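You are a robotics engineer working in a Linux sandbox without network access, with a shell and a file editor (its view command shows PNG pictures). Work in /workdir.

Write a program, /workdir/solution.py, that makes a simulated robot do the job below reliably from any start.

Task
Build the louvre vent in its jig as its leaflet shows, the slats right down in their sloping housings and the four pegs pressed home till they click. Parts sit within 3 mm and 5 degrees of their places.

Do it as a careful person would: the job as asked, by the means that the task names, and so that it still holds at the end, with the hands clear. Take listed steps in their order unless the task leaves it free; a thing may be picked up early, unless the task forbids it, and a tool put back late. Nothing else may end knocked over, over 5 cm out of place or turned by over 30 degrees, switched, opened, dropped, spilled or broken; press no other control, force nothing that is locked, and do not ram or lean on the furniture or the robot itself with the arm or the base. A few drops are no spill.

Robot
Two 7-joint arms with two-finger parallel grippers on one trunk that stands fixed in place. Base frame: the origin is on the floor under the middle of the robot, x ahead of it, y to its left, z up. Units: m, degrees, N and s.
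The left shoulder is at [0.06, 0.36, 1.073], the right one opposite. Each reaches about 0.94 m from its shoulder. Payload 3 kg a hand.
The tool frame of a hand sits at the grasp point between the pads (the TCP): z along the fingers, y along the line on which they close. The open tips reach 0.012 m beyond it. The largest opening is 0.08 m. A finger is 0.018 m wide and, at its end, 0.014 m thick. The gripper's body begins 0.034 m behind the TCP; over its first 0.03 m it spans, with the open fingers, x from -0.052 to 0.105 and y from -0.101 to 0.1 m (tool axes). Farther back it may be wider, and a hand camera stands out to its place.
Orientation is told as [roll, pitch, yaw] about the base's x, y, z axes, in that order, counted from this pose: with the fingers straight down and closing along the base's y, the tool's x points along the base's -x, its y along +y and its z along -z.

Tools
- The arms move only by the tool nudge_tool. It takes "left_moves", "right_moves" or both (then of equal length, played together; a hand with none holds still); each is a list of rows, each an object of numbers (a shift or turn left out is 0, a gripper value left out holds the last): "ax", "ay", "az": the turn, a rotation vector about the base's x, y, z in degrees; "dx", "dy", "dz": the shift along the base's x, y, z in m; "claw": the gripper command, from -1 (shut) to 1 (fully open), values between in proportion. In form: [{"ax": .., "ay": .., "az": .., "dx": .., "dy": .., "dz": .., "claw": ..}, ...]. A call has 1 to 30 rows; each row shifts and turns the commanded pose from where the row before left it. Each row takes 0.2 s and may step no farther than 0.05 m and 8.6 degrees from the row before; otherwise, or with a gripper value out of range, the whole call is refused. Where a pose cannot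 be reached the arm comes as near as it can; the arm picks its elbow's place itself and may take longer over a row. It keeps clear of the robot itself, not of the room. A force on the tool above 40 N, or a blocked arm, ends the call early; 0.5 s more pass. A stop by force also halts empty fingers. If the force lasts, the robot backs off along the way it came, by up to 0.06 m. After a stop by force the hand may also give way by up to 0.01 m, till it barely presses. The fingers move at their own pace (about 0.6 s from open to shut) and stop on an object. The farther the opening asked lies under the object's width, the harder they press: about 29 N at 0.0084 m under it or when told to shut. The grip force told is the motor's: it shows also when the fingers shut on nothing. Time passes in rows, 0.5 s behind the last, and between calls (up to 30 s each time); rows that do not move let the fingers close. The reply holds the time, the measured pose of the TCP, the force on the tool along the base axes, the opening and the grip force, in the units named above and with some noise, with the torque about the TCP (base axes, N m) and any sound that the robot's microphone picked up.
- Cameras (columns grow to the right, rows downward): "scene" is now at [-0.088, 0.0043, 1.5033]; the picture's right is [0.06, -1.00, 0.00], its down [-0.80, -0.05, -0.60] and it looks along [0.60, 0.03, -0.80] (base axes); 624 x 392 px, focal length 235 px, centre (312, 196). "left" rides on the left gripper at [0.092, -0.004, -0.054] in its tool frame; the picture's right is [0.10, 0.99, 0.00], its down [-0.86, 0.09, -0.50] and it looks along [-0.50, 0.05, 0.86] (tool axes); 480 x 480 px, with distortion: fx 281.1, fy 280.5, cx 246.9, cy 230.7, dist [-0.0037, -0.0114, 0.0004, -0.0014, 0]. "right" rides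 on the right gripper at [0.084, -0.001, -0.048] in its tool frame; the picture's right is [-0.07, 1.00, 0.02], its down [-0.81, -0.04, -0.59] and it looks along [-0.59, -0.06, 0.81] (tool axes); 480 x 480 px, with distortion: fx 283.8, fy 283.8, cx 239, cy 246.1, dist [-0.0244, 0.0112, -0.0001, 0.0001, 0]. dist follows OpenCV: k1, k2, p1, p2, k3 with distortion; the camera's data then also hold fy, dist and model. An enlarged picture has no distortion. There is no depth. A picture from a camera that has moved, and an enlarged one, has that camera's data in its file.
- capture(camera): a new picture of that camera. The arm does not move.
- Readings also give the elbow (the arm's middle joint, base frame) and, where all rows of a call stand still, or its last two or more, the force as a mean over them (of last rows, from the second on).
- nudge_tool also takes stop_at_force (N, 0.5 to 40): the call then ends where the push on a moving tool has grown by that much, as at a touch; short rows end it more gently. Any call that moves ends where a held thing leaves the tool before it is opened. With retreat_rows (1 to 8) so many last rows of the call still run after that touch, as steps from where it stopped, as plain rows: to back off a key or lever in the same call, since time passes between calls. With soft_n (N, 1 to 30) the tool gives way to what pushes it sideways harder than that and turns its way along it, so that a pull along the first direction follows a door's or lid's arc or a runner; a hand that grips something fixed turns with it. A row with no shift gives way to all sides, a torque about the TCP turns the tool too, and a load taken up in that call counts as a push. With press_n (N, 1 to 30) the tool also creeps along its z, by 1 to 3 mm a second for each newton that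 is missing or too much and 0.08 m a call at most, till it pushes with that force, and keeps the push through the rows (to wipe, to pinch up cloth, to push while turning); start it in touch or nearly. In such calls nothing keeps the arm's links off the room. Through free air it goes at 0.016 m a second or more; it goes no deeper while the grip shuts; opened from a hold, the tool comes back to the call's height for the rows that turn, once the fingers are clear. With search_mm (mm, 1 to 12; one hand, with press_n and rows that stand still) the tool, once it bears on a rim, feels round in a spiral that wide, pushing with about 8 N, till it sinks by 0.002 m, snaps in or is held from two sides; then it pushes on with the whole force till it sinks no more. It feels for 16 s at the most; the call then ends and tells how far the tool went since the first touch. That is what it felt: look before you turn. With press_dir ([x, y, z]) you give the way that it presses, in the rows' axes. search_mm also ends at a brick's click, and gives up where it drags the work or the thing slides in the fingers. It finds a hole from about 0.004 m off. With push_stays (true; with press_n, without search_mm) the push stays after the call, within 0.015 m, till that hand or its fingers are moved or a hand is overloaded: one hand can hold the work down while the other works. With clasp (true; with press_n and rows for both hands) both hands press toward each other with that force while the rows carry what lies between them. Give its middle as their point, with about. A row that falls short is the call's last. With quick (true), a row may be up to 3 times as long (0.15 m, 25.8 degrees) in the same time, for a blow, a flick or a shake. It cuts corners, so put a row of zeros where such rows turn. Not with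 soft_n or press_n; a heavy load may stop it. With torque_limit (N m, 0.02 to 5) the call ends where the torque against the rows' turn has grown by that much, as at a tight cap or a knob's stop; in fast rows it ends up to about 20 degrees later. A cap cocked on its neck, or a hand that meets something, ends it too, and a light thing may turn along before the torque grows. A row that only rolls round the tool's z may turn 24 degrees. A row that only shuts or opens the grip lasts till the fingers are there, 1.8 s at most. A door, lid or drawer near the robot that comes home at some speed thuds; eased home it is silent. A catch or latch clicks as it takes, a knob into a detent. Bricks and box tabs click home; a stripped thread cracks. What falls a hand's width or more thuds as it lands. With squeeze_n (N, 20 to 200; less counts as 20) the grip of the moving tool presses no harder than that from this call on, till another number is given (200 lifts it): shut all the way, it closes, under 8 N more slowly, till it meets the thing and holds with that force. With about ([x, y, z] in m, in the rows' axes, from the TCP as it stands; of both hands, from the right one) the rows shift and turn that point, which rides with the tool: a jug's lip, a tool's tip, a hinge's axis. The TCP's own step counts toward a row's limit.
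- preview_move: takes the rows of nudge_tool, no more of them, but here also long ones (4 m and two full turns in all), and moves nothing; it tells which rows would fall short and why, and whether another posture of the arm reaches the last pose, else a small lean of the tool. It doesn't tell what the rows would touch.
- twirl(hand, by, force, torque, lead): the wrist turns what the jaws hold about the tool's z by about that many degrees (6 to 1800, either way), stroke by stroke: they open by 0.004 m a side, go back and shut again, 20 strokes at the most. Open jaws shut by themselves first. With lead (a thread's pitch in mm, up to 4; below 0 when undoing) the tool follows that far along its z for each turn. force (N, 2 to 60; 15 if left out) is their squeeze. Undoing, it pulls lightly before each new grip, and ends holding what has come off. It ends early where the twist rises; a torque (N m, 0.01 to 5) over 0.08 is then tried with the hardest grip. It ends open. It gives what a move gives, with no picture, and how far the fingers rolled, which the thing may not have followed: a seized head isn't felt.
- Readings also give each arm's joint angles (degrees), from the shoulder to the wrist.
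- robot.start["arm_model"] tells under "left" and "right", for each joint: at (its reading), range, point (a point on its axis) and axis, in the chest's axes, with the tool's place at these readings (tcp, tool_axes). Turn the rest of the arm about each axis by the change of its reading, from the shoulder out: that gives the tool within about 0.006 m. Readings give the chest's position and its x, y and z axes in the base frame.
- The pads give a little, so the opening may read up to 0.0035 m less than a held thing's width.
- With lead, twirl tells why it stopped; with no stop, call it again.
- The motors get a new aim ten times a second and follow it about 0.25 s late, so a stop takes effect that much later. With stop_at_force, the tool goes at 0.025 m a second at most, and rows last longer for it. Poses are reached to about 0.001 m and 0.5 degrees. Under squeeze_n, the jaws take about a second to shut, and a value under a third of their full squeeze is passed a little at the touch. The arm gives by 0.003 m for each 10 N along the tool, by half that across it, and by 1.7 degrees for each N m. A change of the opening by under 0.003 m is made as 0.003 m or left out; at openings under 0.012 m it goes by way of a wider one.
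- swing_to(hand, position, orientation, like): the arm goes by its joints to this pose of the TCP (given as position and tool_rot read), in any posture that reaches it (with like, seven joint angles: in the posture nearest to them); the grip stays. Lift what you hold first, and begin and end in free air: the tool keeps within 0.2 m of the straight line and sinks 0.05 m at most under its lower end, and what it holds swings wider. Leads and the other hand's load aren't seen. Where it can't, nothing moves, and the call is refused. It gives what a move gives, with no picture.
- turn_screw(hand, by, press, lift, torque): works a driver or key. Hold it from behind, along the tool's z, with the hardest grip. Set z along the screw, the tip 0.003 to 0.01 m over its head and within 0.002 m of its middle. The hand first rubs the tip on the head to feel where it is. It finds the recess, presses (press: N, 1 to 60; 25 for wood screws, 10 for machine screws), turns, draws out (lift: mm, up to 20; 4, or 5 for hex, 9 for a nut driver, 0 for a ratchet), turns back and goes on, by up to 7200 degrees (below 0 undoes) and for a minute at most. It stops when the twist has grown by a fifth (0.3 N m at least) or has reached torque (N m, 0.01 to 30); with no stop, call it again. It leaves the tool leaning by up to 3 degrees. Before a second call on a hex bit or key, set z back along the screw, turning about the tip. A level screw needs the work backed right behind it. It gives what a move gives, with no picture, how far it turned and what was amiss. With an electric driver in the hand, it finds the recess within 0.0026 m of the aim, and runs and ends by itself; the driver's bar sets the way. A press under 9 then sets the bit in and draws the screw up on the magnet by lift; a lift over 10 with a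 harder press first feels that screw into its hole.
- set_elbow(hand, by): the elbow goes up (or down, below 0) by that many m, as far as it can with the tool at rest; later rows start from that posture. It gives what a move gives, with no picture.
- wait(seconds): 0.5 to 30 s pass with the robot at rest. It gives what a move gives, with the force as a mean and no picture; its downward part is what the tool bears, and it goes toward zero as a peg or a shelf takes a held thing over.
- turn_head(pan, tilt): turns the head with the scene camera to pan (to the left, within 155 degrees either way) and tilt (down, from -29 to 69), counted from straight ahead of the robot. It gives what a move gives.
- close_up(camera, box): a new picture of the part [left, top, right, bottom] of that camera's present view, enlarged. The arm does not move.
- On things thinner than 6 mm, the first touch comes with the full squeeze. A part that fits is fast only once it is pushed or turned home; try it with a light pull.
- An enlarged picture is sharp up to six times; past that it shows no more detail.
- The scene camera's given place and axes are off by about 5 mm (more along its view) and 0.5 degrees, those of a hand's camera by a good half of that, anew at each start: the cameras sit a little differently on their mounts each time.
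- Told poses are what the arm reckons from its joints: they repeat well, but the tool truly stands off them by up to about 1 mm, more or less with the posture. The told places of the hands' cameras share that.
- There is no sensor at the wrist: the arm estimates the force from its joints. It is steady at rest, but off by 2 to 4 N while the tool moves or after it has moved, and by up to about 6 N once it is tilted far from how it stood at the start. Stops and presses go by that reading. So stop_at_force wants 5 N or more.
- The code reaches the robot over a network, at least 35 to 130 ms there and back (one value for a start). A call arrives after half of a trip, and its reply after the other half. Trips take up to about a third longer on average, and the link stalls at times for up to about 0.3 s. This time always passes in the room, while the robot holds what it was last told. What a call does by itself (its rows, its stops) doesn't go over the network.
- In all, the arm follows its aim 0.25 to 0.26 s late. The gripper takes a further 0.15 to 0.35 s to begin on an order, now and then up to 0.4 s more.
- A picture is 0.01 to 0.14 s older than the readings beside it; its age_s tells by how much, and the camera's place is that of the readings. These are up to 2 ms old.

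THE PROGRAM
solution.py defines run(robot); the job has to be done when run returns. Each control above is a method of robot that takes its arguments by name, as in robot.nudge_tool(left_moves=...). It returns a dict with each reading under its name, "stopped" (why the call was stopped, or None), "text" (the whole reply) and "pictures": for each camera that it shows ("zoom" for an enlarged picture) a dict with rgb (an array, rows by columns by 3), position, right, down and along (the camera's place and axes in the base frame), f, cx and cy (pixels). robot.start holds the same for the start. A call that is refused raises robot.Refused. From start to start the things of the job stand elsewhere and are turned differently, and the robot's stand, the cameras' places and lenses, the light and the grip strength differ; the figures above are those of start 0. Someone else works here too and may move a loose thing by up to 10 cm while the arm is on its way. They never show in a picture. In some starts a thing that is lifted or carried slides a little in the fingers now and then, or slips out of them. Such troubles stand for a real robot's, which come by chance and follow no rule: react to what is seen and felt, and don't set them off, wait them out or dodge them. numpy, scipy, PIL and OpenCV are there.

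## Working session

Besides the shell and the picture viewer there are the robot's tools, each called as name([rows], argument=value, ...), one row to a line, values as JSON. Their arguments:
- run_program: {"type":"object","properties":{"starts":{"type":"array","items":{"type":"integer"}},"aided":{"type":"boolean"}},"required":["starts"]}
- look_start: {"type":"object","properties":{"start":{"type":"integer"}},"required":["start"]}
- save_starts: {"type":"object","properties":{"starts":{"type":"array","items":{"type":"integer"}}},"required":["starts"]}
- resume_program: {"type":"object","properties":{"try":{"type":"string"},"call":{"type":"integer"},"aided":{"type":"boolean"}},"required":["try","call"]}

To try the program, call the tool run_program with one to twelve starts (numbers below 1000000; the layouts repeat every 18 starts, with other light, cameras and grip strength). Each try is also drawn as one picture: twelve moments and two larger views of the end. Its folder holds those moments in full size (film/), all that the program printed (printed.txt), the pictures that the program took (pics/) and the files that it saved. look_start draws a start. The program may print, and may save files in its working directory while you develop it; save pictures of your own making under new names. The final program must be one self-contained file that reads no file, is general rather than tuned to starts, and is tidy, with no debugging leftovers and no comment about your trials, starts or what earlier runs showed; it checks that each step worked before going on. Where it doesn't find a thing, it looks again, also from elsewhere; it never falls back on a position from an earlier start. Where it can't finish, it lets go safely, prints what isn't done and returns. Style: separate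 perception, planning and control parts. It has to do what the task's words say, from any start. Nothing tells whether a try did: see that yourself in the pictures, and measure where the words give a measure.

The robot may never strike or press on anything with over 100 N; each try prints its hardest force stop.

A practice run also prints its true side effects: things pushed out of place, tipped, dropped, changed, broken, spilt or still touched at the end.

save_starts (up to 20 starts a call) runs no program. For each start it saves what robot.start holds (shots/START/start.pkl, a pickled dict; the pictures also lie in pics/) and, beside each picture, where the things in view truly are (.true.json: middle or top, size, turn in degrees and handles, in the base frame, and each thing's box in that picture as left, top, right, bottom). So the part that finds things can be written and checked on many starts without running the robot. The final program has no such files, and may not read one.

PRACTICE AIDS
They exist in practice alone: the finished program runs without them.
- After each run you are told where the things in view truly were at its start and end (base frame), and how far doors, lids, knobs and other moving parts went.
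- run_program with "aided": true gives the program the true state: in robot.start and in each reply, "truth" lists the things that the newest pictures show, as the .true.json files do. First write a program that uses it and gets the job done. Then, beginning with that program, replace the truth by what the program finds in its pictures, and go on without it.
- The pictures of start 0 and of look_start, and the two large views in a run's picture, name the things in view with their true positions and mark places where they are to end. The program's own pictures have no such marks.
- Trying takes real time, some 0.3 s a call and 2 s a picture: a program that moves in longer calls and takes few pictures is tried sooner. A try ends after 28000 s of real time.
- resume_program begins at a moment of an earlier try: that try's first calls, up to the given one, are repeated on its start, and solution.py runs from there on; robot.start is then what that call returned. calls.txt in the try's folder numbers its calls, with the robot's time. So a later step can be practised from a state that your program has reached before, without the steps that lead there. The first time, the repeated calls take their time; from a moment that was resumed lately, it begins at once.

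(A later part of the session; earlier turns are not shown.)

```bash
cd /workdir && cat dev/src/b_shapes.py; cat dev/tail.py; cat dev/RS; cat dev/build.sh
```

```text
RIDGE, NOOK, CURVE = (1, 2), (2, 2), (1, 1)    # an edge shows when so many of its two faces do, from .. to
SLOPE = 40.0                                   # of the housings, in degrees from upright
HOUSING_PITCH = 33.0
STILE_X, RAIL_Y, BOARD = 69.0, 89.0, 12.0      # the seats in the jig, and the thickness of its board
RACK = 5.0                                     # how high the slats stand in their rack
BLOCK_HOLES = (-60, -20, 20, 60)
TIP = 0.012                                    # from the TCP to the fingertips
FRONT = -0.237                                 # the bench's front edge; the bench is given in the jig's frame
BENCH = Boxes.spanning(((-0.32, FRONT, -0.7), (0.9, 0.34, 0)))
BENCH_BACK = Boxes.spanning(((-0.32, 0.32, 0), (0.9, 0.36, 0.29)), ((-0.305, 0.305, 0), (-0.253, 0.345, 1.1)),
                            ((0.39, 0.11, 0), (0.9, 0.33, 0.29)))                      # board, post, next leaflet
TRUNK = Boxes.spanning(((-0.3, -0.5, 0.6), (0.18, 0.5, 0.745)), ((-0.3, -0.12, 0.7), (-0.02, 0.12, 1.62)))


class Shape:
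    """One kind of thing: points on its edges, boxes that fill it, and the ways it rests on the bench."""

    def __init__(self, name, scale, solid, period=180):
        self.name, self.unit, self.period = name, scale * MM, period
        self.solid = Boxes.spanning(*solid, scale=self.unit)
        self.core = self.solid.grown(-0.5 * MM)
        self.half = np.ptp(self.solid.corners().reshape(-1, 3), axis=0) / 2
        self.points, self.directions = np.zeros((2, 0, 3))
        self.normals, self.kinds = np.zeros((0, 2, 3)), np.zeros((0, 2))
        self.rests = [shift(-Z * self.solid.bottom())]
        self.odd_rests, self.leans = [], []

    def add(self, points, direction, normals, kind=RIDGE):
        count = len(points)
        self.points = np.vstack([self.points, np.multiply(points, self.unit)])
        self.directions = np.vstack([self.directions, np.tile(unit(direction), (count, 1))])
        self.normals = np.vstack([self.normals, np.tile(normals, (count, 1, 1))])
        self.kinds = np.vstack([self.kinds, np.tile(kind, (count, 1))])

    def line(self, start, end, normals, kind=RIDGE, least=1):
        span = np.subtract(end, start)
        count = max(int(np.linalg.norm(span) ** 0.62), least)
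        self.add(start + np.outer((np.arange(count) + 0.7) / (count + 0.4), span), span, normals, kind)

    def hole(self, centre, radius, normal=Z):
        for degrees in range(0, 360, 36):
            outward, along = turn(Z, degrees)[:3, :2].T
            self.add([centre + radius * outward], along, (normal, normal))

    def prism(self, outline, across, half_length, least=1):
        """Edges of an outline, given anticlockwise as (across, up), drawn out to both sides."""
        corners = np.array([across * a + Z * up for a, up in outline])
        axis = np.cross(across, Z)
        sides = np.roll(corners, -1, 0) - corners
        normals = unit(np.cross(sides, axis))
        for i, corner in enumerate(corners):
            kind = RIDGE if sides[i] @ normals[i - 1] < 0 else NOOK
            self.line(corner - axis * half_length, corner + axis * half_length, (normals[i - 1], normals[i]), kind)
            for end in (axis, -axis):
                start = corner + end * half_length
                self.line(start, start + sides[i], (normals[i], end), RIDGE, least)

    def lathe(self, outline, facets=20):
        """The silhouette of an outline, given upward as (radius, height), turned about z."""
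        corners = np.array([X * radius + Z * up for radius, up in outline])
        normals = np.vstack([-Z, unit(np.cross(np.diff(corners, axis=0), -Y)), Z])
        for degrees in np.arange(facets) * 360 / facets:
            before, here, after = (turn(Z, degrees + k * 180 / facets) for k in (-1, 0, 1))
            for i, corner in enumerate(apply(here, corners)):
                if np.cross(normals[i], normals[i + 1]) @ Y < -0.5:
                    self.add([corner], here[:3, 1], apply(here, normals[i:i + 2]), CURVE)
                if i and abs(normals[i, 2]) < 0.5:
                    self.line(apply(here, corners[i - 1]), corner,
                              (apply(before, normals[i]), apply(after, normals[i])), CURVE, 4)

    def cut(self, boxes):
        """Drops the edge points that lie inside the boxes."""
        keep = boxes.distance_to(self.points) > 0
        for name in ('points', 'directions', 'normals', 'kinds'):
            setattr(self, name, getattr(self, name)[keep])

    def tipped(self, axis, angles=(90, -90, 180)):
        """Poses on the bench, turned about a level axis."""
        turns = [turn(axis, degrees) for degrees in angles]
        return [shift(Z * (np.abs(turned[2, :3]) @ self.half)) @ turned for turned in turns]

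    def facing(self, eyes, chosen=slice(None)):
        """For eyes given in the shape's frame: which of the chosen edge points can show."""
        points, normals, kinds = self.points[chosen], self.normals[chosen], self.kinds[chosen]
        grazing = 0.08 * (kinds[:, 1] - 1) * np.linalg.norm(eyes, axis=-1, keepdims=True)
        faces = sum((eyes @ normals[:, i].T - dot(points, normals[:, i]) > grazing).astype(np.int8) for i in (0, 1))
        return (faces >= kinds[:, 0]) & (faces <= kinds[:, 1])


def jig_shape(scale):
    """The jig, with its origin on the bench; its y points to the leaflet."""
    fences = [(side * across, *size) for side in (1, -1) for across, *size in
              ((X, 80.5, 94.5, 60, 10), (X, 43.5, 57.5, 60, 5), (Y, 100.5, 112.5, 80, 10))]
    solid = [((-95.8, -113.8, 0), (95.8, 113.8, BOARD))]
    for across, near, far, half, height in fences:
        along = np.cross(across, Z) * half
        solid += [(across * (near + inset) - along, across * (far - inset) + along + Z * (BOARD + height - drop))
                  for inset, drop in ((0, 3), (2, 0))]
    shape = Shape('jig', scale, solid)
    shape.prism([(-95.8, 0), (95.8, 0), (95.8, BOARD), (-95.8, BOARD)], X, 113.8)
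    for across, near, far, half, height in fences:
        top = BOARD + height
        shape.prism([(near, BOARD), (far, BOARD), (far, top - 3), (far - 2, top), (near + 2, top), (near, top - 3)],
                    across, half)
    for y in (-45, 45):
        shape.hole(Y * y + Z * BOARD, 3.3)
    return shape


def stile_shape(name, scale, inward):
    """A stile along y, with its housings open toward x = inward."""
    shape = Shape(name, scale, [((-11, -100, -20), (11, 100, 0)), ((-11, -77.5, -20), (11, 77.5, 20))], 360)
    shape.prism([(-100, -20), (100, -20), (100, 0), (77.5, 0), (77.5, 20), (-77.5, 20), (-77.5, 0), (-100, 0)], Y, 11)
    across, up = turn(X, SLOPE)[:3, 1:3].T
    face, half_mouth = X * inward, Y * 4.5 / across[1]
    for k in range(4):
        mouth = face * 11 + Y * (k * HOUSING_PITCH - 63.8) + Z * 20
        floor = mouth - up * 40.75
        shape.cut(Boxes.spanning((mouth - half_mouth - X - Z, mouth + half_mouth + X + Z), scale=shape.unit))
        shape.line(mouth - face * 12 - half_mouth, mouth - face * 12 + half_mouth, (Z, Z))
        shape.line(floor - across * 4.5, floor + across * 4.5, (face, face))
        for side in (1, -1):
            lip = mouth + side * half_mouth
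            shape.line(lip, lip - face * 12, (Z, Z))
            shape.line(lip, floor + side * across * 4.5, (face, face))
    for end in (1, -1):
        shape.hole(Y * end * RAIL_Y, 4.25)
        shape.hole(Y * end * RAIL_Y - Z * 20, 4.25, -Z)
    shape.odd_rests = shape.tipped(Y)
    return shape


def rail_shape(scale):
    shape = Shape('rail', scale, [((-80, -11, 0), (80, 11, 20)), ((-57.5, -11, -20), (57.5, 11, 20))])
    shape.prism([(-57.5, -20), (57.5, -20), (57.5, 0), (80, 0), (80, 20), (-80, 20), (-80, 0), (-57.5, 0)], X, 11)
    for end in (1, -1):
        shape.hole(X * end * STILE_X + Z * 20, 4.3)
        shape.hole(X * end * STILE_X, 4.3, -Z)
    shape.odd_rests = shape.tipped(X)
    return shape


def slat_shape(scale):
    shape = Shape('slat', scale, [((-69, -4, -18.5), (69, 4, 18.5))])
    shape.prism([(-3.92, -18.4), (3.92, -18.4), (3.92, 18.4), (-3.92, 18.4)], Y, 68.9, least=7)
    shape.rests.insert(0, shift(Z * RACK * shape.unit) @ shape.rests[0])
    shape.odd_rests, shape.leans = shape.tipped(X, [90]), shape.tipped(X, (-60, -30, 30, 60))
    return shape


def peg_shape(scale):
    """A peg along z, head up."""
    shape = Shape('peg', scale, [((-7, -7, 11), (7, 7, 25)), ((-4, -4, -25), (4, 4, 11))], 360)
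    shape.lathe([(2.4, -25), (4, -20), (4, 11), (7, 11), (7, 23), (5.5, 25)])
    core = Boxes.spanning(((-4.8, -4.8, 11.3), (4.8, 4.8, 23)), ((-2.7, -2.7, -20), (2.7, 2.7, 12)), scale=shape.unit)
    shape.core = core + core.moved(turn(Z, 30)) + core.moved(turn(Z, 60))
    shape.rests = [shift(Z * 5.9 * shape.unit) @ turn(Y, 84.5)]
    shape.odd_rests = shape.tipped(X, [180])
    return shape


def block_shape(scale):
    """The block with four holes that pegs can stand in."""
    shape = Shape('block', scale, [((-75, -13, -19), (75, 13, 19))])
    shape.prism([(-13, -19), (13, -19), (13, 19), (-13, 19)], Y, 75)
    for x in BLOCK_HOLES:
        shape.hole(X * x + Z * 19, 4.6)
    return shape


def rack_shape(scale):
    """The slats' rack: two toothed bars, with the origin under one of them."""
    teeth = [slot * 43 + side * 7.5 for slot in (1.5, 0.5, -0.5, -1.5) for side in (1, -1)]
    bar = np.array([((-8, -76.5, 0), (8, 76.5, RACK))] + [((-8, y - 2.5, 0), (8, y + 2.5, 14)) for y in teeth])
    top = [(y + along, up) for y in teeth for along, up in ((2.5, RACK), (2.5, 14), (-2.5, 14), (-2.5, RACK))]
    shape = Shape('rack', scale, [*bar, *(bar + X * 100)], 360)
    for _ in range(2):
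        shape.points += X * 100 * shape.unit
        shape.prism([(-76.5, RACK), (-76.5, 0), (76.5, 0), (76.5, RACK), *top], Y, 8)
    return shape


def leaflet_shape(half_length):
    """The leaflet leaning on its stand, with its origin in the middle of its foot."""
    shape = Shape('leaflet', 1.0, [((-half_length, 0, 0), (half_length, 20, 320))])
    lean = turn(X, -30)
    shape.solid, shape.core = shape.solid.grown(2.5 * MM).moved(lean), shape.core.moved(lean)
    face = (-lean[:3, 1], -lean[:3, 1])
    for end in (X, -X):
        shape.line(end * 110, end * half_length, face)
        shape.line(end * half_length, end * half_length + lean[:3, 2] * 200, face)
    return shape


def joined_shape(members):
    """One shape from pairs of a shape and its pose."""
    whole = Shape('assembly', 1.0, [(-Z, Z)])
    whole.core = sum((shape.core.moved(pose) for shape, pose in members), Boxes())
    whole.points = np.vstack([apply(pose, shape.points) for shape, pose in members])
    whole.directions = np.vstack([shape.directions @ pose[:3, :3].T for shape, pose in members])
    whole.normals = np.vstack([shape.normals @ pose[:3, :3].T for shape, pose in members])
    whole.kinds = np.vstack([shape.kinds for shape, _ in members])
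    return whole


def hand_boxes(opening, camera):
    """The gripper with its camera, in the tool frame."""
    half = opening / MM / 2
    spans = [((-48, -48, -170), (48, 48, -100)), ((30, -18, -110), (105, 18, -62)), ((-52, -30, -100), (0, 30, -45)),
             ((-32, -60, -100), (32, 60, -60)), ((-22, -101, -100), (22, 101, -41)), ((-20, -92, -41), (20, 92, -34))]
    for side in (1, -1):
        spans += [((-width, side * half, back), (width, side * (half + thickness), front))
                  for width, thickness, back, front in ((9, 14.5, -6, TIP / MM), (9, 19, -12, -6), (10, 23.5, -24, -12),
                                                        (11, 27, -36, -24))]
    return Boxes.spanning(*spans, scale=MM) + Boxes.spanning(((-22, -22, -30), (22, 22, 4)), scale=MM).moved(camera)




# ---- development logging
import time as _time
_log = open('log.txt', 'w')
def LOG(*a):
    print(*[np.round(x, 2).tolist() if isinstance(x, (np.ndarray, float)) else x for x in a], file=_log, flush=True)
LOGS = []
def _tw(p):
    return np.r_[p[:3, 3] * 1000, Rotation.from_matrix(p[:3, :3]).as_rotvec(degrees=True)].round(1)
_S = dict(n=0, view=None, sights=[], b=None)
def _flush():
    v = _S['view']
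    if v is None: return
    im = np.clip(v.image, 0, 255).astype(np.uint8)[..., ::-1].copy()
    for k, (name, q, sc) in enumerate(_S['sights']):
        for p in q: cv2.circle(im, tuple((p * 16).astype(int)), 10, [(255, 0, 255), (255, 255, 0), (0, 255, 0), (0, 0, 255)][k % 4], -1, cv2.LINE_AA, 4)
    if im.shape[0] == 480: im = im[::-1, ::-1].copy()
    cv2.putText(im, ' '.join('%s%d' % (n[:3], s * 100) for n, _, s in _S['sights']), (3, im.shape[0] - 6), 0, .45, (0, 255, 255), 1)
    cv2.imwrite('v%03d.jpg' % v.n, im); _S['view'] = None
def _wrap(owner, name):
    def deco(f):
        old = getattr(owner, name) if owner else globals()[name]
        new = lambda *a, **k: f(old, *a, **k)
        setattr(owner, name, new) if owner else globals().__setitem__(name, new)
    return deco
@_wrap(View, '__init__')
def _(old, self, *a, **k):
    old(self, *a, **k); self.n = _S['n']
@_wrap(None, 'locate')
def _(old, view, shape, *a, **k):
    s = old(view, shape, *a, **k)
    if _S['view'] is not view: _flush(); _S['view'] = view; _S['sights'] = []
    if len(s.shown):
        q = view.project(apply(s.pose, shape.points[s.shown])); L = _S['sights']
        same = [x for x in L if np.linalg.norm(x[1].mean(0) - q.mean(0)) < (25 if view.size[0] > 480 else 90) and (x[0] == shape.name or view.size[0] > 480)]
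        if all(x[2] < s.score for x in same) and (s.score > .66 or len(L) < 4):
            _S['sights'] = [x for x in L if not any(x is y for y in same)] + [(shape.name, q, s.score)]
    _S['last'] = s
    return s
@_wrap(Rig, 'call')
def _(old, self, control, **k):
    _S['n'] += 1
    try: r = old(self, control, **k)
    except Setback as e: LOG('   #%d' % _S['n'], str(e)); _S['n'] -= 1; raise
    extra = [l for l in r['text'].split('\n') if l and l.split(':')[0] not in r and control != 'close_up' and 'head pan' not in l]
    if (r['stopped'] and k.get('stop_at_force') not in (6.01, 10.01)) or extra: LOG('   #%d' % _S['n'], control, str(r['stopped']).replace('the force on the tool', 'F')[11:70] if r['stopped'] else '', [e[:90] for e in extra if not e.startswith('stopped')])
    if any(w in r['text'] for w in ('heard',)): LOG('   #%d' % _S['n'], [l[:70] for l in r['text'].split('\n') if any(w in l for w in ('heard',))])
    if r.get('truth'):
        import json
        open('truth.jsonl', 'a').write(json.dumps([_S['n'], r['truth'] + [dict(name='TOOL', poses=[a.pose for a in self.arms], gaps=[a.gap for a in self.arms], joints=[a.joints for a in self.arms])]], default=lambda o: o.tolist()) + '\n')
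    if _S['b'] and control in ('swing_to', 'nudge_tool'):
        a = self.arms[0]; _, c, rad = a.kinematics.forward(a.joints); g = (BENCH_BACK[1:2].moved(_S['b'].jig.pose).distance_to(c) - rad).min()
        if g < .008 and g < _S.get('g', 1) - .002: LOG('   #%d POST' % _S['n'], control, round(g * 1000), 'from', round(_S.get('g', 1) * 1000))
        _S['g'] = g
    if r['stopped'] and ('limit' in r['stopped'] or 'blocked' in r['stopped']): LOG('   #%d HARD' % _S['n'], r['stopped'][:200])
    if control == 'swing_to':
        d = np.abs(np.array(r[k['hand'] + '_joint angles']) - k['like']).max()
        if d > 6: LOG('   #%d swing off' % _S['n'], np.array(k['like']).round(), np.array(r[k['hand'] + '_joint angles']).round())
    return r
@_wrap(None, 'calibrate')
def _(old, views, *a):
    r = old(views, *a); LOG('calibrate', len(views), _tw(r[0]), round(r[1], 4), 'mount', _tw(r[2]), r[3]); return r
@_wrap(Bench, 'take_in')
def _(old, self, view, *a, **k):
    t = _time.time(); old(self, view, *a, **k); _S['b'] = self
    LOG('#%d take_in %.0fs missing' % (_S['n'], _time.time() - t), {s.name: n for s, n in self.missing().items()})
@_wrap(Planner, 'next_move')
def _(old, self, seats, *more):
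    import pickle
    b = self.bench
    pickle.dump(dict(jig=b.jig.pose, scale=b.scale, loose=[(t.shape.name, t.pose) for t in b.loose], placed=[s.thing and s.thing.pose for s in b.seats], done=[s.done for s in b.seats],
                     fix={t.shape.name + ' ' * i: (t.shape.half, t.pose) for i, t in enumerate([b.leaflet] + b.holders)}, clutter=(b.clutter.poses, b.clutter.halves), head=self.arms[0].rig.head_mount, relief=b.relief,
                     start={k: {c: {x: y for x, y in p.items() if x != 'rgb'} for c, p in v.items()} if k == 'pictures' else v for k, v in self.arms[0].rig.robot.start.items()},
                     arms=[(a.mount, a.parking, a.at_work, a.bracket) for a in self.arms], readings={k: v for k, v in self.arms[0].rig.readings.items() if k != 'pictures'}), open('s%03d.pkl' % _S['n'], 'wb'))
    t = _time.time(); m = old(self, seats, *more)
    if m: LOG('#%d PLAN %.0fs' % (_S['n'], _time.time() - t), m.arm.side, m.thing.shape.name, (inverse(b.jig.pose) @ m.thing.pose)[:2, 3], '->', m.landing.seat.name if m.landing.seat else (inverse(b.jig.pose) @ m.landing.pose)[:2, 3],
              'cost', float(m.cost), 'grip', (m.grip.pose[:3, 3] * 1000).round(), 'w%d s%d' % (m.grip.width * 1000, angle(m.grip.pose, m.grip.approach.pose)), 'tilts', [round(float(np.degrees(np.arccos(-(p @ m.grip.pose)[2, 2] * .99999)))) for p in (m.thing.pose, m.landing.pose)], 'rise', round(m.landing.rise * 1000), *(['RAKE', (inverse(b.jig.pose) @ m.landing.raked.pose)[:2, 3] * 1000, m.landing.stroke @ b.jig.pose[:3, :2] * 1000] if m.landing.raked else []))
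    return m
@_wrap(Builder, 'take')
def _(old, self, m):
    p = m.thing.pose
    try: old(self, m)
    finally: LOG(' #%d take' % _S['n'], float(_S['last'].score), _tw(inverse(p) @ m.thing.pose), 'gap', m.arm.gap * 1000)
@_wrap(Builder, 'sight')
def _(old, self, *a, **k):
    LOGS.clear(); h = self.held; d = old(self, *a, **k); m = self.move; ref = m.landing.pose
    LOG(' #%d sight' % _S['n'], LOGS, [round(s[2] * 100) for s in _S['sights'] if s[0] == 'assembly'], *(['slid', _tw(self.held @ inverse(h))] if np.abs(_tw(self.held @ inverse(h))).max() > .45 else []), 'drift', ((d @ ref - ref)[:3, 3] * 1000).round(1), 'at', _tw(inverse(d @ ref) @ m.arm.pose @ self.held), 'F', m.arm.reading('wrist_force').round())
    return d
@_wrap(Builder, 'level')
def _(old, self, d):
    h = self.held; old(self, d); LOG(' #%d level slid' % _S['n'], _tw(self.held @ inverse(h)), 'gap', self.move.arm.gap * 1000)
@_wrap(Builder, 'inspect')
def _(old, self, arm, seat):
    try: r = old(self, arm, seat)
    except Setback: LOG(' #%d inspect failed' % _S['n'], [round(s[2] * 100) for s in _S['sights']]); raise
    LOG(' #%d inspect' % _S['n'], seat.name, [round(s[2] * 100) for s in _S['sights']], 'out', r[0] and r[0] * 1000, _tw(inverse(self.bench.jig.pose @ seat.pose) @ seat.thing.pose)); return r
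@_wrap(None, 'run')
def _(old, robot):
    t = _time.time()
    try: old(robot)
    finally: _flush(); LOG('end %.0fs real' % (_time.time() - t))
#!/usr/bin/env python3
# RS run n [test.py] : builds solution.py for resume_program at call n (state sNNN.pkl); test.py may define test(b)
import sys,re,pickle,base64,zlib,subprocess,numpy as np
run,n=sys.argv[1],int(sys.argv[2])
st=pickle.load(open('/workdir/shots/%d/start.pkl'%(int(re.search(r'start(\d+)',run).group(1))%18),'rb'))
st={k:st[k] for k in st if k!='truth'}
for p in st['pictures'].values(): p['rgb']=np.zeros_like(p['rgb'])
s=pickle.load(open('/workdir/runs/%s/s%03d.pkl'%(run,n),'rb'))
if 'start' in s:
    st={**s['start'],'pictures':{k:{**p,'rgb':st['pictures'][k]['rgb']} for k,p in s['start']['pictures'].items()}}
blob=base64.b64encode(zlib.compress(pickle.dumps((st,s))))
open('/tmp/rs.py','w').write('''
def test(b):
    for step in b.bench.steps: b.work_through(step)
def run(robot):
    import pickle,base64,zlib
    st,s=pickle.loads(zlib.decompress(base64.b64decode(%r)))
    class Proxy:
        start=st
        def __getattr__(self,k): return getattr(robot,k)
    b=Builder(Proxy()); b.rig.readings.update(s['readings']); b.rig.readings.update(robot.start); b.rig.head_mount=s['head']
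    for a,(m,p,w,br) in zip(b.arms,s['arms']): a.mount,a.parking,a.at_work,a.bracket=m,p,w,br
    B=b.bench=Bench(s['jig'],s['scale']); sh={x.shape.name:x.shape for x in B.seats}
    B.loose=[Thing(sh[n],p) for n,p in s['loose']]
    for x,p,d in zip(B.seats,s['placed'],s['done']):
        x.thing=None if p is None else Thing(x.shape,p); x.done=d
    for n,(h,p) in s['fix'].items():
        if n=='leaflet': B.leaflet=Thing(leaflet_shape(h[0]/MM),p)
        elif 'comb' not in n: B.holders.append(Thing(next(x for x in B.holder_shapes if x.name==n.strip()),p))
    if not B.holding('rack'): B.holders+=[Thing(next(x for x in B.holder_shapes if x.name=='rack'),B.jig.pose@shift((.2145-.05*B.scale,.029,0)))]
    B.clutter=Boxes(*s['clutter']); B.relief=s.get('relief',np.nan); b.planner=Planner(B,b.arms); _S['n']=%d; _S['b']=B
    try: test(b)
    except Setback as e: print('Stopped',e)
    finally: _flush()
    print('left',sum(not x.done for x in B.seats))
'''%(blob,n)+(open(sys.argv[3]).read() if len(sys.argv)>3 else ''))
subprocess.run(['/workdir/dev/build.sh','/tmp/rs.py'])
import os
print('call',n-sum(int(m)<n for m in re.findall(r'#(\d+) \w+ was refused',open('/workdir/runs/%s/log.txt'%run).read())) if run<'030' else n)
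#!/bin/bash
# build.sh [final] : concatenates the sources; without "final" the logging tail is added
cd /workdir/dev; cat src/*.py > ../solution.py
[ "$1" = final ] || cat tail.py $@ >> ../solution.py
python3 -m py_compile ../solution.py && wc -l ../solution.py
```

```bash
cd /workdir && sed -n 1,380p dev/src/e_planning.py
```

```text
@dataclass(eq=False)
class Grip:
    """The tool's pose in a part's frame. Only a firm grip will do for bringing the part into its seat."""
    pose: np.ndarray
    width: float
    cost: float = 0.0
    firm: bool = True
    askew: 'Grip' = None        # how the fingers come down, if the part isn't square to them till they shut

    @property
    def approach(self):
        return self.askew or self

    def centred(self, held):
        """A part's pose in the tool frame, once the pads have squared it up between them."""
        closing, middle = (held @ self.pose)[:3, 1], (held @ self.pose)[:3, 3]
        return twist(np.r_[0, 0, 0, np.cross(closing, Y)]) @ shift(-Y * middle[1]) @ held


@dataclass(eq=False)
class Landing:
    """Where a part is brought: into a seat, `rise` short of its end; to a free spot; or behind a peg, to rake it."""
    pose: np.ndarray
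    way: np.ndarray
    cost: float = 0.0
    rise: float = 0.0
    seat: Seat = None
    exit: np.ndarray = None     # how the hand gets clear before it rises, where a finger is under the part
    raked: Thing = None
    stroke: np.ndarray = None

    @property
    def hover(self):
        """How far before the end of its way the part is first held."""
        return max(self.seat.depth + 25 * MM, 50 * MM) if self.seat else HOVER


@dataclass(eq=False)
class Move:
    """One part taken from where it is to a landing, with the arm's postures over both places."""
    cost: float
    arm: 'Arm'
    thing: Thing
    grip: Grip
    landing: Landing
    over_part: np.ndarray
    over_landing: np.ndarray
    track: np.ndarray = None    # shifts along the bench, if the part is swept there and not carried


HOVER = 0.07            # over a part, for the last look at it
PRESS_HOVER = 0.045     # before a part that is to be pressed home
EASE = 4.5 * MM         # the least opening over a part's width
WIDE = 0.08
PITCHES = (-16, 0, 12, 20, 28, 38)


def cheapest(moves):
    return min(filter(None, moves), key=lambda move: move.cost, default=None)


def downward(closing, pitch):
    """A tool that points down and closes along this line; a pitch above zero lifts its camera."""
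    x = unit(np.cross(closing, -Z))
    return frame(np.column_stack([x, closing, np.cross(x, closing)])) @ turn(Y, pitch)


def low_point(tool):
    """The middle of that part of the fingertips which comes nearest to the bench, in the tool frame."""
    return np.array([-9 * MM * np.clip(2 * tool[2, 0], -1, 1), 0, TIP])


def grips_at(thing, closing, spot, depth, width, pitches, cost, firm, skew=None, span=None):
    """Grips with the fingertips `depth` below a spot. Turned by `skew`, the fingers straddle `span`."""
    grips, upward = [], unit(Z - closing * closing[2])
    for flip, pitch in itertools.product((1, -1), pitches):
        square = downward(closing * flip, pitch)
        tool = square if skew is None else skew @ square
        under = np.abs(upward @ tool[:3, :3]) @ (9 * MM, width / 2, TIP - 3 * MM)
        pads = inverse(thing.pose) @ shift(spot + upward * (under - depth))
        held, first = (pads @ turned @ shift(-3 * MM * Z) for turned in (square, tool))
        lean = (pitch / (90 if thing.shape.name == 'peg' and firm else 35)) ** 2
        grips.append(Grip(held, width, cost + lean, firm, None if skew is None else Grip(first, span)))
    return grips


def pinch(peg, tool, spot):
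    """The grip of fingers that come down to the bench astride a lying peg, turned like `tool`; None if they'd miss.

    As they shut they turn the peg square to them, unless they have it between its ends.
    """
    u, axis, middle = peg.shape.unit, peg.pose[:3, 2], peg.pose[:3, 3]
    surface, spine = apply(peg.pose, peg.shape.points), middle + np.outer(np.arange(-24, 25, 2) * u, axis)
    pose, span = shift(spot) @ tool @ shift(-low_point(tool)), 14 * u
    for _ in range(2):
        under = np.abs(tool[2, :3]) @ (9 * MM, (span + EASE) / 2 + 14 * MM, TIP)
        pose[2, 3] = middle[2] - 5.9 * u + 0.6 * MM + under
        x, y, z = apply(inverse(pose), surface).T
        between = y[(np.abs(x) < 10.5 * MM) & (z < TIP + MM)]
        if not len(between):
            return None
        pose, span = pose @ shift(Y * (between.min() + between.max()) / 2), np.ptp(between)
    x, _, z = apply(inverse(pose), spine).T
    gripped = np.flatnonzero((np.abs(x) < 8 * MM) & (z < TIP - MM))
    if len(gripped) < 3:
        return None
    skew = np.degrees(np.arcsin(np.clip(axis @ tool[:3, 1], -1, 1)))
    approach = Grip(inverse(peg.pose) @ pose, np.ceil(span / (2 * MM)) * 2 * MM)
    if len(gripped) == len(spine):
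        return Grip(approach.pose, 50 * u, 1 + ((90 - abs(skew)) / 10) ** 2, False, approach)
    if abs(skew) > 48 or (abs(skew) > 35 and gripped[0] == 0):
        return None
    pivot = spine[gripped].mean(0)
    square = shift(pivot) @ turn(unit(np.cross(axis, tool[:3, 1])), skew) @ shift(-pivot) @ pose
    width = (14 if gripped[-1] > 17 else 8) * u
    return Grip(inverse(peg.pose) @ square, width, (skew / 28) ** 2 + 6 / len(gripped), False, approach)


def peg_grips(peg, effort):
    """A peg is taken by its head; where it lies cramped or far out, with any pinch that gets it."""
    u, axes, middle = peg.shape.unit, peg.pose[:3, :3].T, peg.pose[:3, 3]
    head = middle + axes[2] * 17.5 * u
    if abs(axes[2, 2]) > 0.7:
        top, width = (head, 14 * u) if axes[2, 2] > 0 else (2 * middle - head, 8 * u)
        for degrees in range(0, 180, 15):
            yield from grips_at(peg, turn(Z, degrees)[:3, 1] @ axes, top, 5 * u, width, (-20, 0, 20, 40), 0, True)
        return
    across, depth = unit(np.cross(axes[2], Z)), 7.6 * u - 1.3 * MM
    for over in (0, 4):
        yield from grips_at(peg, across, head + axes[2] * over * MM, depth, 14 * u, (-15, 0, 15, 30, 42), over / 4, True)
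    turns = ([()], [range(0, 360, 15), PITCHES, (-6, 0, 6)],
             [range(0, 360, 5), (-8, 4, 12, 16, 20, 24, 28, 33, 38, 45), (-10, -5, 0, 5, 10)])[effort]
    for yaw, pitch, roll in itertools.product(*turns):
        tool = turn(Z, yaw) @ turn(np.cross(across, Z), roll) @ downward(across, pitch)
        spots = [axes[2] * place * u for place in (22, 16, 6, -4, -12, -18)]
        if 75 <= yaw % 180 <= 105:
            spots = [across * aside * MM for aside in (-6, -3, 0, 3, 6)]
        for grip in filter(None, (pinch(peg, tool, middle + spot) for spot in spots)):
            grip.cost += (pitch / 45) ** 2 + abs(roll) / 10
            yield grip


def bar_grips(bar, effort):
    """A stile, rail or slat is taken by its sides; where it stands cramped, also with the hand leaning over."""
    shape, axes, middle = bar.shape, bar.pose[:3, :3].T, bar.pose[:3, 3]
    along, half = axes[shape.half.argmax()], shape.half.max()
    thick = shape.half.sum() - half - shape.half[bar.across]
    places = [(k * 11 * shape.unit, abs(k) <= 4) for k in range(-5, 6)]
    if 'stile' not in shape.name or bar.fallen:
        places += [(end * (half + over * MM), False) for end in (1, -1) for over in (-6, 0, 4)]
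    ways = [(depth, 0, 0.4 * rank) for rank, depth in enumerate({'slat': (15, 11), 'rail': (18, 10)}.get(shape.name, [20]))]
    ways += [(10, roll, 1.5 + abs(roll) / 6) for roll in (-13, -7, 7, 13, -19, -3, 3, 19)[:4 * effort]]
    for (offset, firm), (depth, roll, cost) in itertools.product(places, ways):
        spot, width = middle + along * offset, 2 * shape.half[bar.across]
        if abs(offset) > half - 0.01 and bar.across == 2:
            spot, width = spot + axes[2] * shape.solid.poses[0, 2, 3], 2 * shape.solid.halves[0, 2]
        yield from grips_at(bar, axes[bar.across], spot, min(depth * MM - thick, thick - 1.3 * MM), width,
                            (-24, -12, 0, 12, 24, 36), cost + (offset / 0.05) ** 2, firm,
                            turn(along, roll), width + abs(roll) / 5 * MM)


def grips_for(thing, effort=0):
    """Ways to take a part as it lies; with an effort of 1 or 2, more and more awkward ones as well."""
    return list((peg_grips if thing.shape.name == 'peg' else bar_grips)(thing, effort))


def touches_behind(thing, direction, hand, level):
    """Ways to set the shut fingertips just behind a part, to push it this way."""
    across, behind = np.cross(Z, direction), thing.pose[:3, 3] - direction * (thing.shape.half.max() + 0.03)
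    tools, costs = [], []
    for degrees, pitch in itertools.product(range(0, 360, 15), (*PITCHES, 44)):
        tool = turn(Z, degrees) @ downward(across, pitch)
        tool = shift(behind) @ tool @ shift(-low_point(tool))
        tool[2, 3] = level + 1.3 * MM + np.abs(tool[2, :3]) @ (9 * MM, 0, TIP)
        breadth = np.abs(across @ tool[:3, :2]) @ (9 * MM - abs(pitch) / 6 * MM, 14 * MM) - 2 * MM
        for aside in np.linspace(-1, 1, 7) if breadth > 0 else ():
            tools.append(shift(across * aside * breadth) @ tool)
            costs.append((pitch / 40) ** 2 + 2 * aside ** 2 + 3 * abs(np.sin(np.radians(2 * degrees))))
    tools = np.array(tools)
    for _ in range(6):
        gaps = hand.gaps(tools, thing.solid)
        tools[:, :3, 3] += np.outer(gaps - 1.5 * MM, direction)
    return [Grip(inverse(thing.pose) @ tool, 0.0, cost, False)
            for tool, cost, gap in zip(tools, costs, gaps) if 0 < gap < 5 * MM]


def track_for(thing, direction, obstacles):
    """The shifts of a part that is swept this way; it gives way sideways to what it brushes, and stops at the rest."""
    swerves = np.outer((0, 1, -1, 2, -2, 3, -3, 4, -4), np.cross(Z, direction)) * (5 if thing.fallen else 1) * MM
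    raised, track = shift(Z * 1.5 * MM) @ thing.pose, [np.zeros(3)]
    least = min(thing.shape.core.gaps(raised, obstacles)[0] - 0.5 * MM, MM)
    for _ in range(11 if thing.fallen else 7):
        onward = track[-1] + direction * 0.012 + swerves
        free = thing.shape.core.gaps(shifted(raised, onward), obstacles) > least
        if not free.any():
            break
        track.append(onward[free.argmax()])
    return np.array(track)


class Raking:
    """Foresees how a lying peg gives way to the tip of another one, which is drawn along the bench."""

    STEP, STEPS, RADIUS, RANGE = 2 * MM, 36, 3.6 * MM, 140

    def __init__(self, peg, jig, obstacles, shoulders):
        self.peg, u = peg, peg.shape.unit
        axis = unit(peg.pose[:3, 2] * (1, 1, 0))
        self.ground = shift(peg.pose[:3, 3] + (axis * 6 - Z * 5.9) * u) @ turn(Z, heading(axis))
        side = np.r_[-25 + 1j, -24 + 2.7j, np.arange(-22, 11, 2) + 4j, np.arange(11, 24, 2) + 7j, 25 + np.arange(1, 6, 2) * 1j]
        self.outline, self.spine = (np.r_[side, side.conj()] - 6) * u, np.array([-24, -10, 4, 14]) * u
        span = np.arange(-self.RANGE, self.RANGE + 1) * MM
        points = apply(self.ground, np.stack(np.meshgrid(span, span, 4 * MM, indexing='ij'), -1)[:, :, 0])
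        self.room = obstacles.near(self.ground[:3, 3], 0.14).distance_to(points)
        self.slope = np.exp(1j * np.arctan2(*np.gradient(self.room)[::-1]))
        reach = np.linalg.norm((points[:, :, None] - shoulders)[..., :2], axis=-1).min(-1)
        inside = apply(inverse(jig), points)[..., 1] - FRONT
        self.trouble = np.maximum(0, reach - 0.74) + 2 * np.maximum(0, 0.035 - self.room) + 5 * np.maximum(0, 0.05 - inside)

    def at(self, field, spots):
        """A map's values at spots of the bench, which are complex numbers counted from the peg's centre of weight."""
        return field[tuple(np.clip(np.rint(v / MM).astype(int) + self.RANGE, 0, 2 * self.RANGE) for v in (spots.real, spots.imag))]

    def follow(self, starts, directions, friction, rolling):
        """For each step (rows) of each stroke: how awkwardly the peg then lies. It is infinite once the stroke jams."""
        centre, axis, troubles = np.zeros_like(starts), np.ones_like(starts), []
        for step in range(1, self.STEPS + 1):
            tip = starts + directions * step * self.STEP
            for by_tip in (True, False) * 3 + (True,):
                points = centre[:, None] + axis[:, None] * self.outline
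                gaps = np.abs(points - tip[:, None]) - self.RADIUS if by_tip else self.at(self.room, points) + MM
                point, depth = points[np.arange(len(points)), gaps.argmin(1)], np.maximum(0, -gaps.min(1))
                normal = np.exp(1j * np.angle(point - tip)) if by_tip else self.at(self.slope, point)
                force = normal * np.exp(1j * by_tip * np.clip(np.angle(directions / normal), -friction, friction))
                lever, apex = point - centre, -axis * 0.06
                slide = (lever.conj() * force).imag / 0.017 ** 2
                roll = ((lever - apex).conj() * force).imag / 0.06 ** 2 * rolling
                motion, spin = force - 1j * roll * apex, slide + roll
                amount = depth / np.maximum(0.3, ((motion + 1j * spin * lever) / normal).real)
                centre, axis = centre + amount * motion, axis * np.exp(1j * amount * spin)
            jammed = (depth > 0.7 * MM) | (self.at(self.room, tip) < self.RADIUS + 1.5 * MM)
            troubles.append(np.where(jammed, np.inf, self.at(self.trouble, centre[:, None] + axis[:, None] * self.spine).mean(1)))
        return np.where(np.logical_or.accumulate(np.isinf(troubles)), np.inf, troubles)

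    def strokes(self):
        """Strokes that help whether the peg slides or rolls, best first: (gain, start, shift)."""
        spots = np.add.outer(np.arange(-42, 30, 2), np.arange(-16, 17, 2) * 1j).ravel() * MM
        gaps = np.abs(spots[:, None] - self.outline).min(1) - self.RADIUS
        spots = spots[(gaps > 3 * MM) & (gaps < 5 * MM) & (np.abs(spots - 0.012) > 0.007)]
        starts, directions = (v.ravel() for v in np.meshgrid(spots, np.exp(1j * np.radians(np.arange(0, 360, 10)))))
        troubles = np.mean([self.follow(starts + 1j * directions * aside * MM, directions, *model) for aside, *model
                            in ((0.8, 0.5, 0), (-0.8, 0.5, 3), (-0.8, 0.3, 0), (0.8, 0.3, 3))], axis=0)
        gains = self.at(self.trouble, self.spine + 0j).mean() - troubles - np.arange(self.STEPS)[:, None] * self.STEP / 10
        for i in np.argsort(-gains.max(0)):
            start, stroke = starts[i], directions[i] * (gains[:, i].argmax() + 1) * self.STEP
            if gains[:, i].max() > 4 * MM:
                yield (gains[:, i].max(), apply(self.ground, (start.real, start.imag, 1.5 * MM)),
                       self.ground[:3, :2] @ (stroke.real, stroke.imag))

    def landings(self, obstacles):
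        """For each stroke, the poses in which the raking peg can begin it: upright, or leaning a little."""
        shape = self.peg.shape
        leans = [(0, X)] + [(18, turn(Z, degrees)[:3, 1]) for degrees in (135, 180, 225)]
        stances = np.array([turn(axis, lean) @ turn(Z, degrees) @ shift(Z * shape.half[2])
                            for lean, axis in leans for degrees in range(0, 360, 20)])
        for gain, start, stroke in self.strokes():
            poses = shift(start) @ stances
            gaps = np.min([shape.core.gaps(shift(step) @ poses, obstacles, 4 * MM)
                           for step in (Z * 0.02, *np.linspace(0, stroke, 5))], axis=0)
            landings = [Landing(pose, Z, 20 * (1 - pose[2, 2]) - 500 * gap - 200 * gain, raked=self.peg, stroke=stroke)
                        for pose, gap in zip(poses, gaps) if gap > MM]
            if landings:
                yield landings


def landings_in(seat, jig):
    """Ways to leave a part in its seat. Where the hand has no room, the part goes the last of the way by itself."""
    ways = {'slat': [(0, rise) for rise in (3, 8, 13, 18, 23)], 'peg': [(0, 18), (0, 24)],
            'rail': [(0, 0), (0, 5), (0, 9), (0, 13), (0, 16), (1.5, 16), (3, 16), (4, 17), (6, 17)]}
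    landings = []
    for lean, rise in ways.get(seat.shape.name, [(0, 0)]):
        pivot = seat.pose[:3, 3] + (Z * 20 - seat.open_side * 11) * seat.shape.unit
        leaning = shift(pivot) @ turn(np.cross(seat.open_side, Z), lean) @ shift(-pivot)
        pose = jig @ leaning @ shift(seat.way * rise * seat.shape.unit) @ seat.pose
        landings += [Landing(pose @ twin, jig[:3, :3] @ seat.way, rise / 25 + (lean / 3.3) ** 2,
                             rise * seat.shape.unit, seat)
                     for twin in seat.twins()]
    return landings


class Planner:
    """Chooses arms, grips, postures and paths. It moves nothing."""

    def __init__(self, bench, arms):
        self.bench, self.arms, self.rakes_left = bench, arms, 8

    def other(self, arm):
        return self.arms[1 - self.arms.index(arm)]

    def tall(self, arm):
        """What the arm's links can meet: the tall things, and the other arm in its parking place."""
        other = self.other(arm)
        poses, centres, radii = other.kinematics.forward(other.parking)
        links = Boxes(shifted(np.eye(4), centres[0]), np.outer(radii, (0.85, 0.85, 0.85)))
        return self.bench.tall() + links + Boxes(poses[0] @ shift((0.03, 0, -0.06)), (0.09, 0.1, 0.075))

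    def link_gaps(self, arm, joints, tall):
        _, centres, radii = arm.kinematics.forward(joints)
        over_floor = centres[..., 2] - self.bench.jig.pose[2, 3] + 0.12
        laden = BENCH.moved(shift(Z * 0.05) @ self.bench.jig.pose)
        return (np.minimum((tall + laden).distance_to(centres), over_floor) - radii).min(1)

    def postures(self, arm, poses, like=None):
        """The best posture for each tool pose, and its cost (infinite where there is none)."""
        costs, best = np.full(len(poses), np.inf), np.zeros((len(poses), 7))
        index, joints = arm.kinematics.solutions(poses, 5 if len(poses) > 5 else 1.5)
        strain = arm.kinematics.strain(joints) + (0 if like is None else (((joints - like) / 25) ** 2).sum(1))
        order = np.lexsort((strain, index))
        index, joints, strain, tall = index[order], joints[order], strain[order], self.tall(arm)
        rank = np.arange(len(index)) - np.searchsorted(index, index)
        for batch in (rank == 0, (rank % 2 == 1) & (rank < 40)):
            tried = np.flatnonzero(batch & (strain < costs[index]) & ((strain < 9) | (like is not None)))
            gaps = self.link_gaps(arm, joints[tried], tall)
            total = strain[tried] + np.where(gaps > 0.008, 2 * np.maximum(0, 1 - gaps / 0.05) ** 2, np.inf)
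            np.minimum.at(costs, index[tried], total)
            winners = tried[total == costs[index[tried]]]
            best[index[winners]] = joints[winners]
        return costs, best

    def hand_gaps(self, hand, poses, way, obstacles):
        """The hand's least gap to the obstacles as it comes to each pose against `way`; below zero it can't."""
        lowest = (hand.corners().reshape(-1, 3) @ poses[:, 2, :3].T).min(0) + poses[:, 2, 3]
        jig = self.bench.jig.pose
        gaps = np.where(lowest > jig[2, 3] - 2 * MM, 6 * MM, -1.0)
        beyond = (inverse(jig) @ poses)[:, 1, 3] < FRONT
        if beyond.any():
            gaps[beyond] = np.maximum(gaps[beyond], hand.gaps(poses[beyond], BENCH.moved(jig), 0.012) - 6 * MM)
        for back in (0, 0.012, 0.026, 0.045, 0.07):
            free = np.flatnonzero(gaps > -MM)
            if len(free):
                moved = shift(way * back) @ poses[free]
                gaps[free] = np.minimum(gaps[free], hand.gaps(moved, obstacles, 6 * MM))
        return gaps + MM

    def access(self, arm, poses, openings, way, obstacles):
        """The cost of bringing the hand to each pose, and the posture there."""
        costs, joints = np.full(len(poses), np.inf), np.zeros((len(poses), 7))
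        gaps, openings = np.zeros(len(poses)), np.broadcast_to(openings, len(poses))
        for opening in np.unique(openings):
            same = openings == opening
            gaps[same] = self.hand_gaps(arm.hand(opening), poses[same], way, obstacles)
        free = gaps > 0
        if free.any():
            costs[free], joints[free] = self.postures(arm, poses[free])
        for miss in arm.misses:
            apart = np.linalg.norm(((poses - miss) * (1, 1, 1, 40))[:, :3], axis=(1, 2))
            costs += 3 * np.maximum(0, 1 - apart)
        return costs + 4 * (1 - gaps / (7 * MM)) ** 2, joints

    def grip_costs(self, arm, grips, places, way, obstacles):
        """`access` for every place of a part (rows) with every grip (columns)."""
        poses = (np.reshape(places, (-1, 1, 4, 4)) @ np.reshape([g.pose for g in grips], (-1, 4, 4))).reshape(-1, 4, 4)
        openings = np.tile([g.width + EASE for g in grips], len(places))
        costs, joints = self.access(arm, poses, openings, way, obstacles.near(places[0][:3, 3], 0.24))
        return costs.reshape(len(places), len(grips)), joints.reshape(len(places), len(grips), 7)

    def backed_off(self, arm, joints, vector):
        """The nearest posture with the tool shifted, or None."""
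        costs, found = self.postures(arm, shift(vector) @ arm.kinematics.forward(joints)[0], joints)
        return found[0] if np.isfinite(costs[0]) and np.abs(found[0] - joints).max() < 45 else None

    def takings_with(self, grips, thing, obstacles, keep=50):
        """For each arm, the best of these grips with which it can take the part: (arm, grips, costs, postures)."""
        result = []
        for arm in self.arms:
            (costs,), (joints,) = self.grip_costs(arm, [g.approach for g in grips], [thing.pose], thing.way, obstacles)
            costs = costs + [g.cost for g in grips] + (0 if arm.at_work else 0.3) + arm.handicap
            chosen = [i for rank, i in enumerate(np.argsort(costs))
                      if np.isfinite(costs[i]) and (rank < keep or arm.can_guide(thing.shape, grips[i]))][:170]
            if chosen:
```

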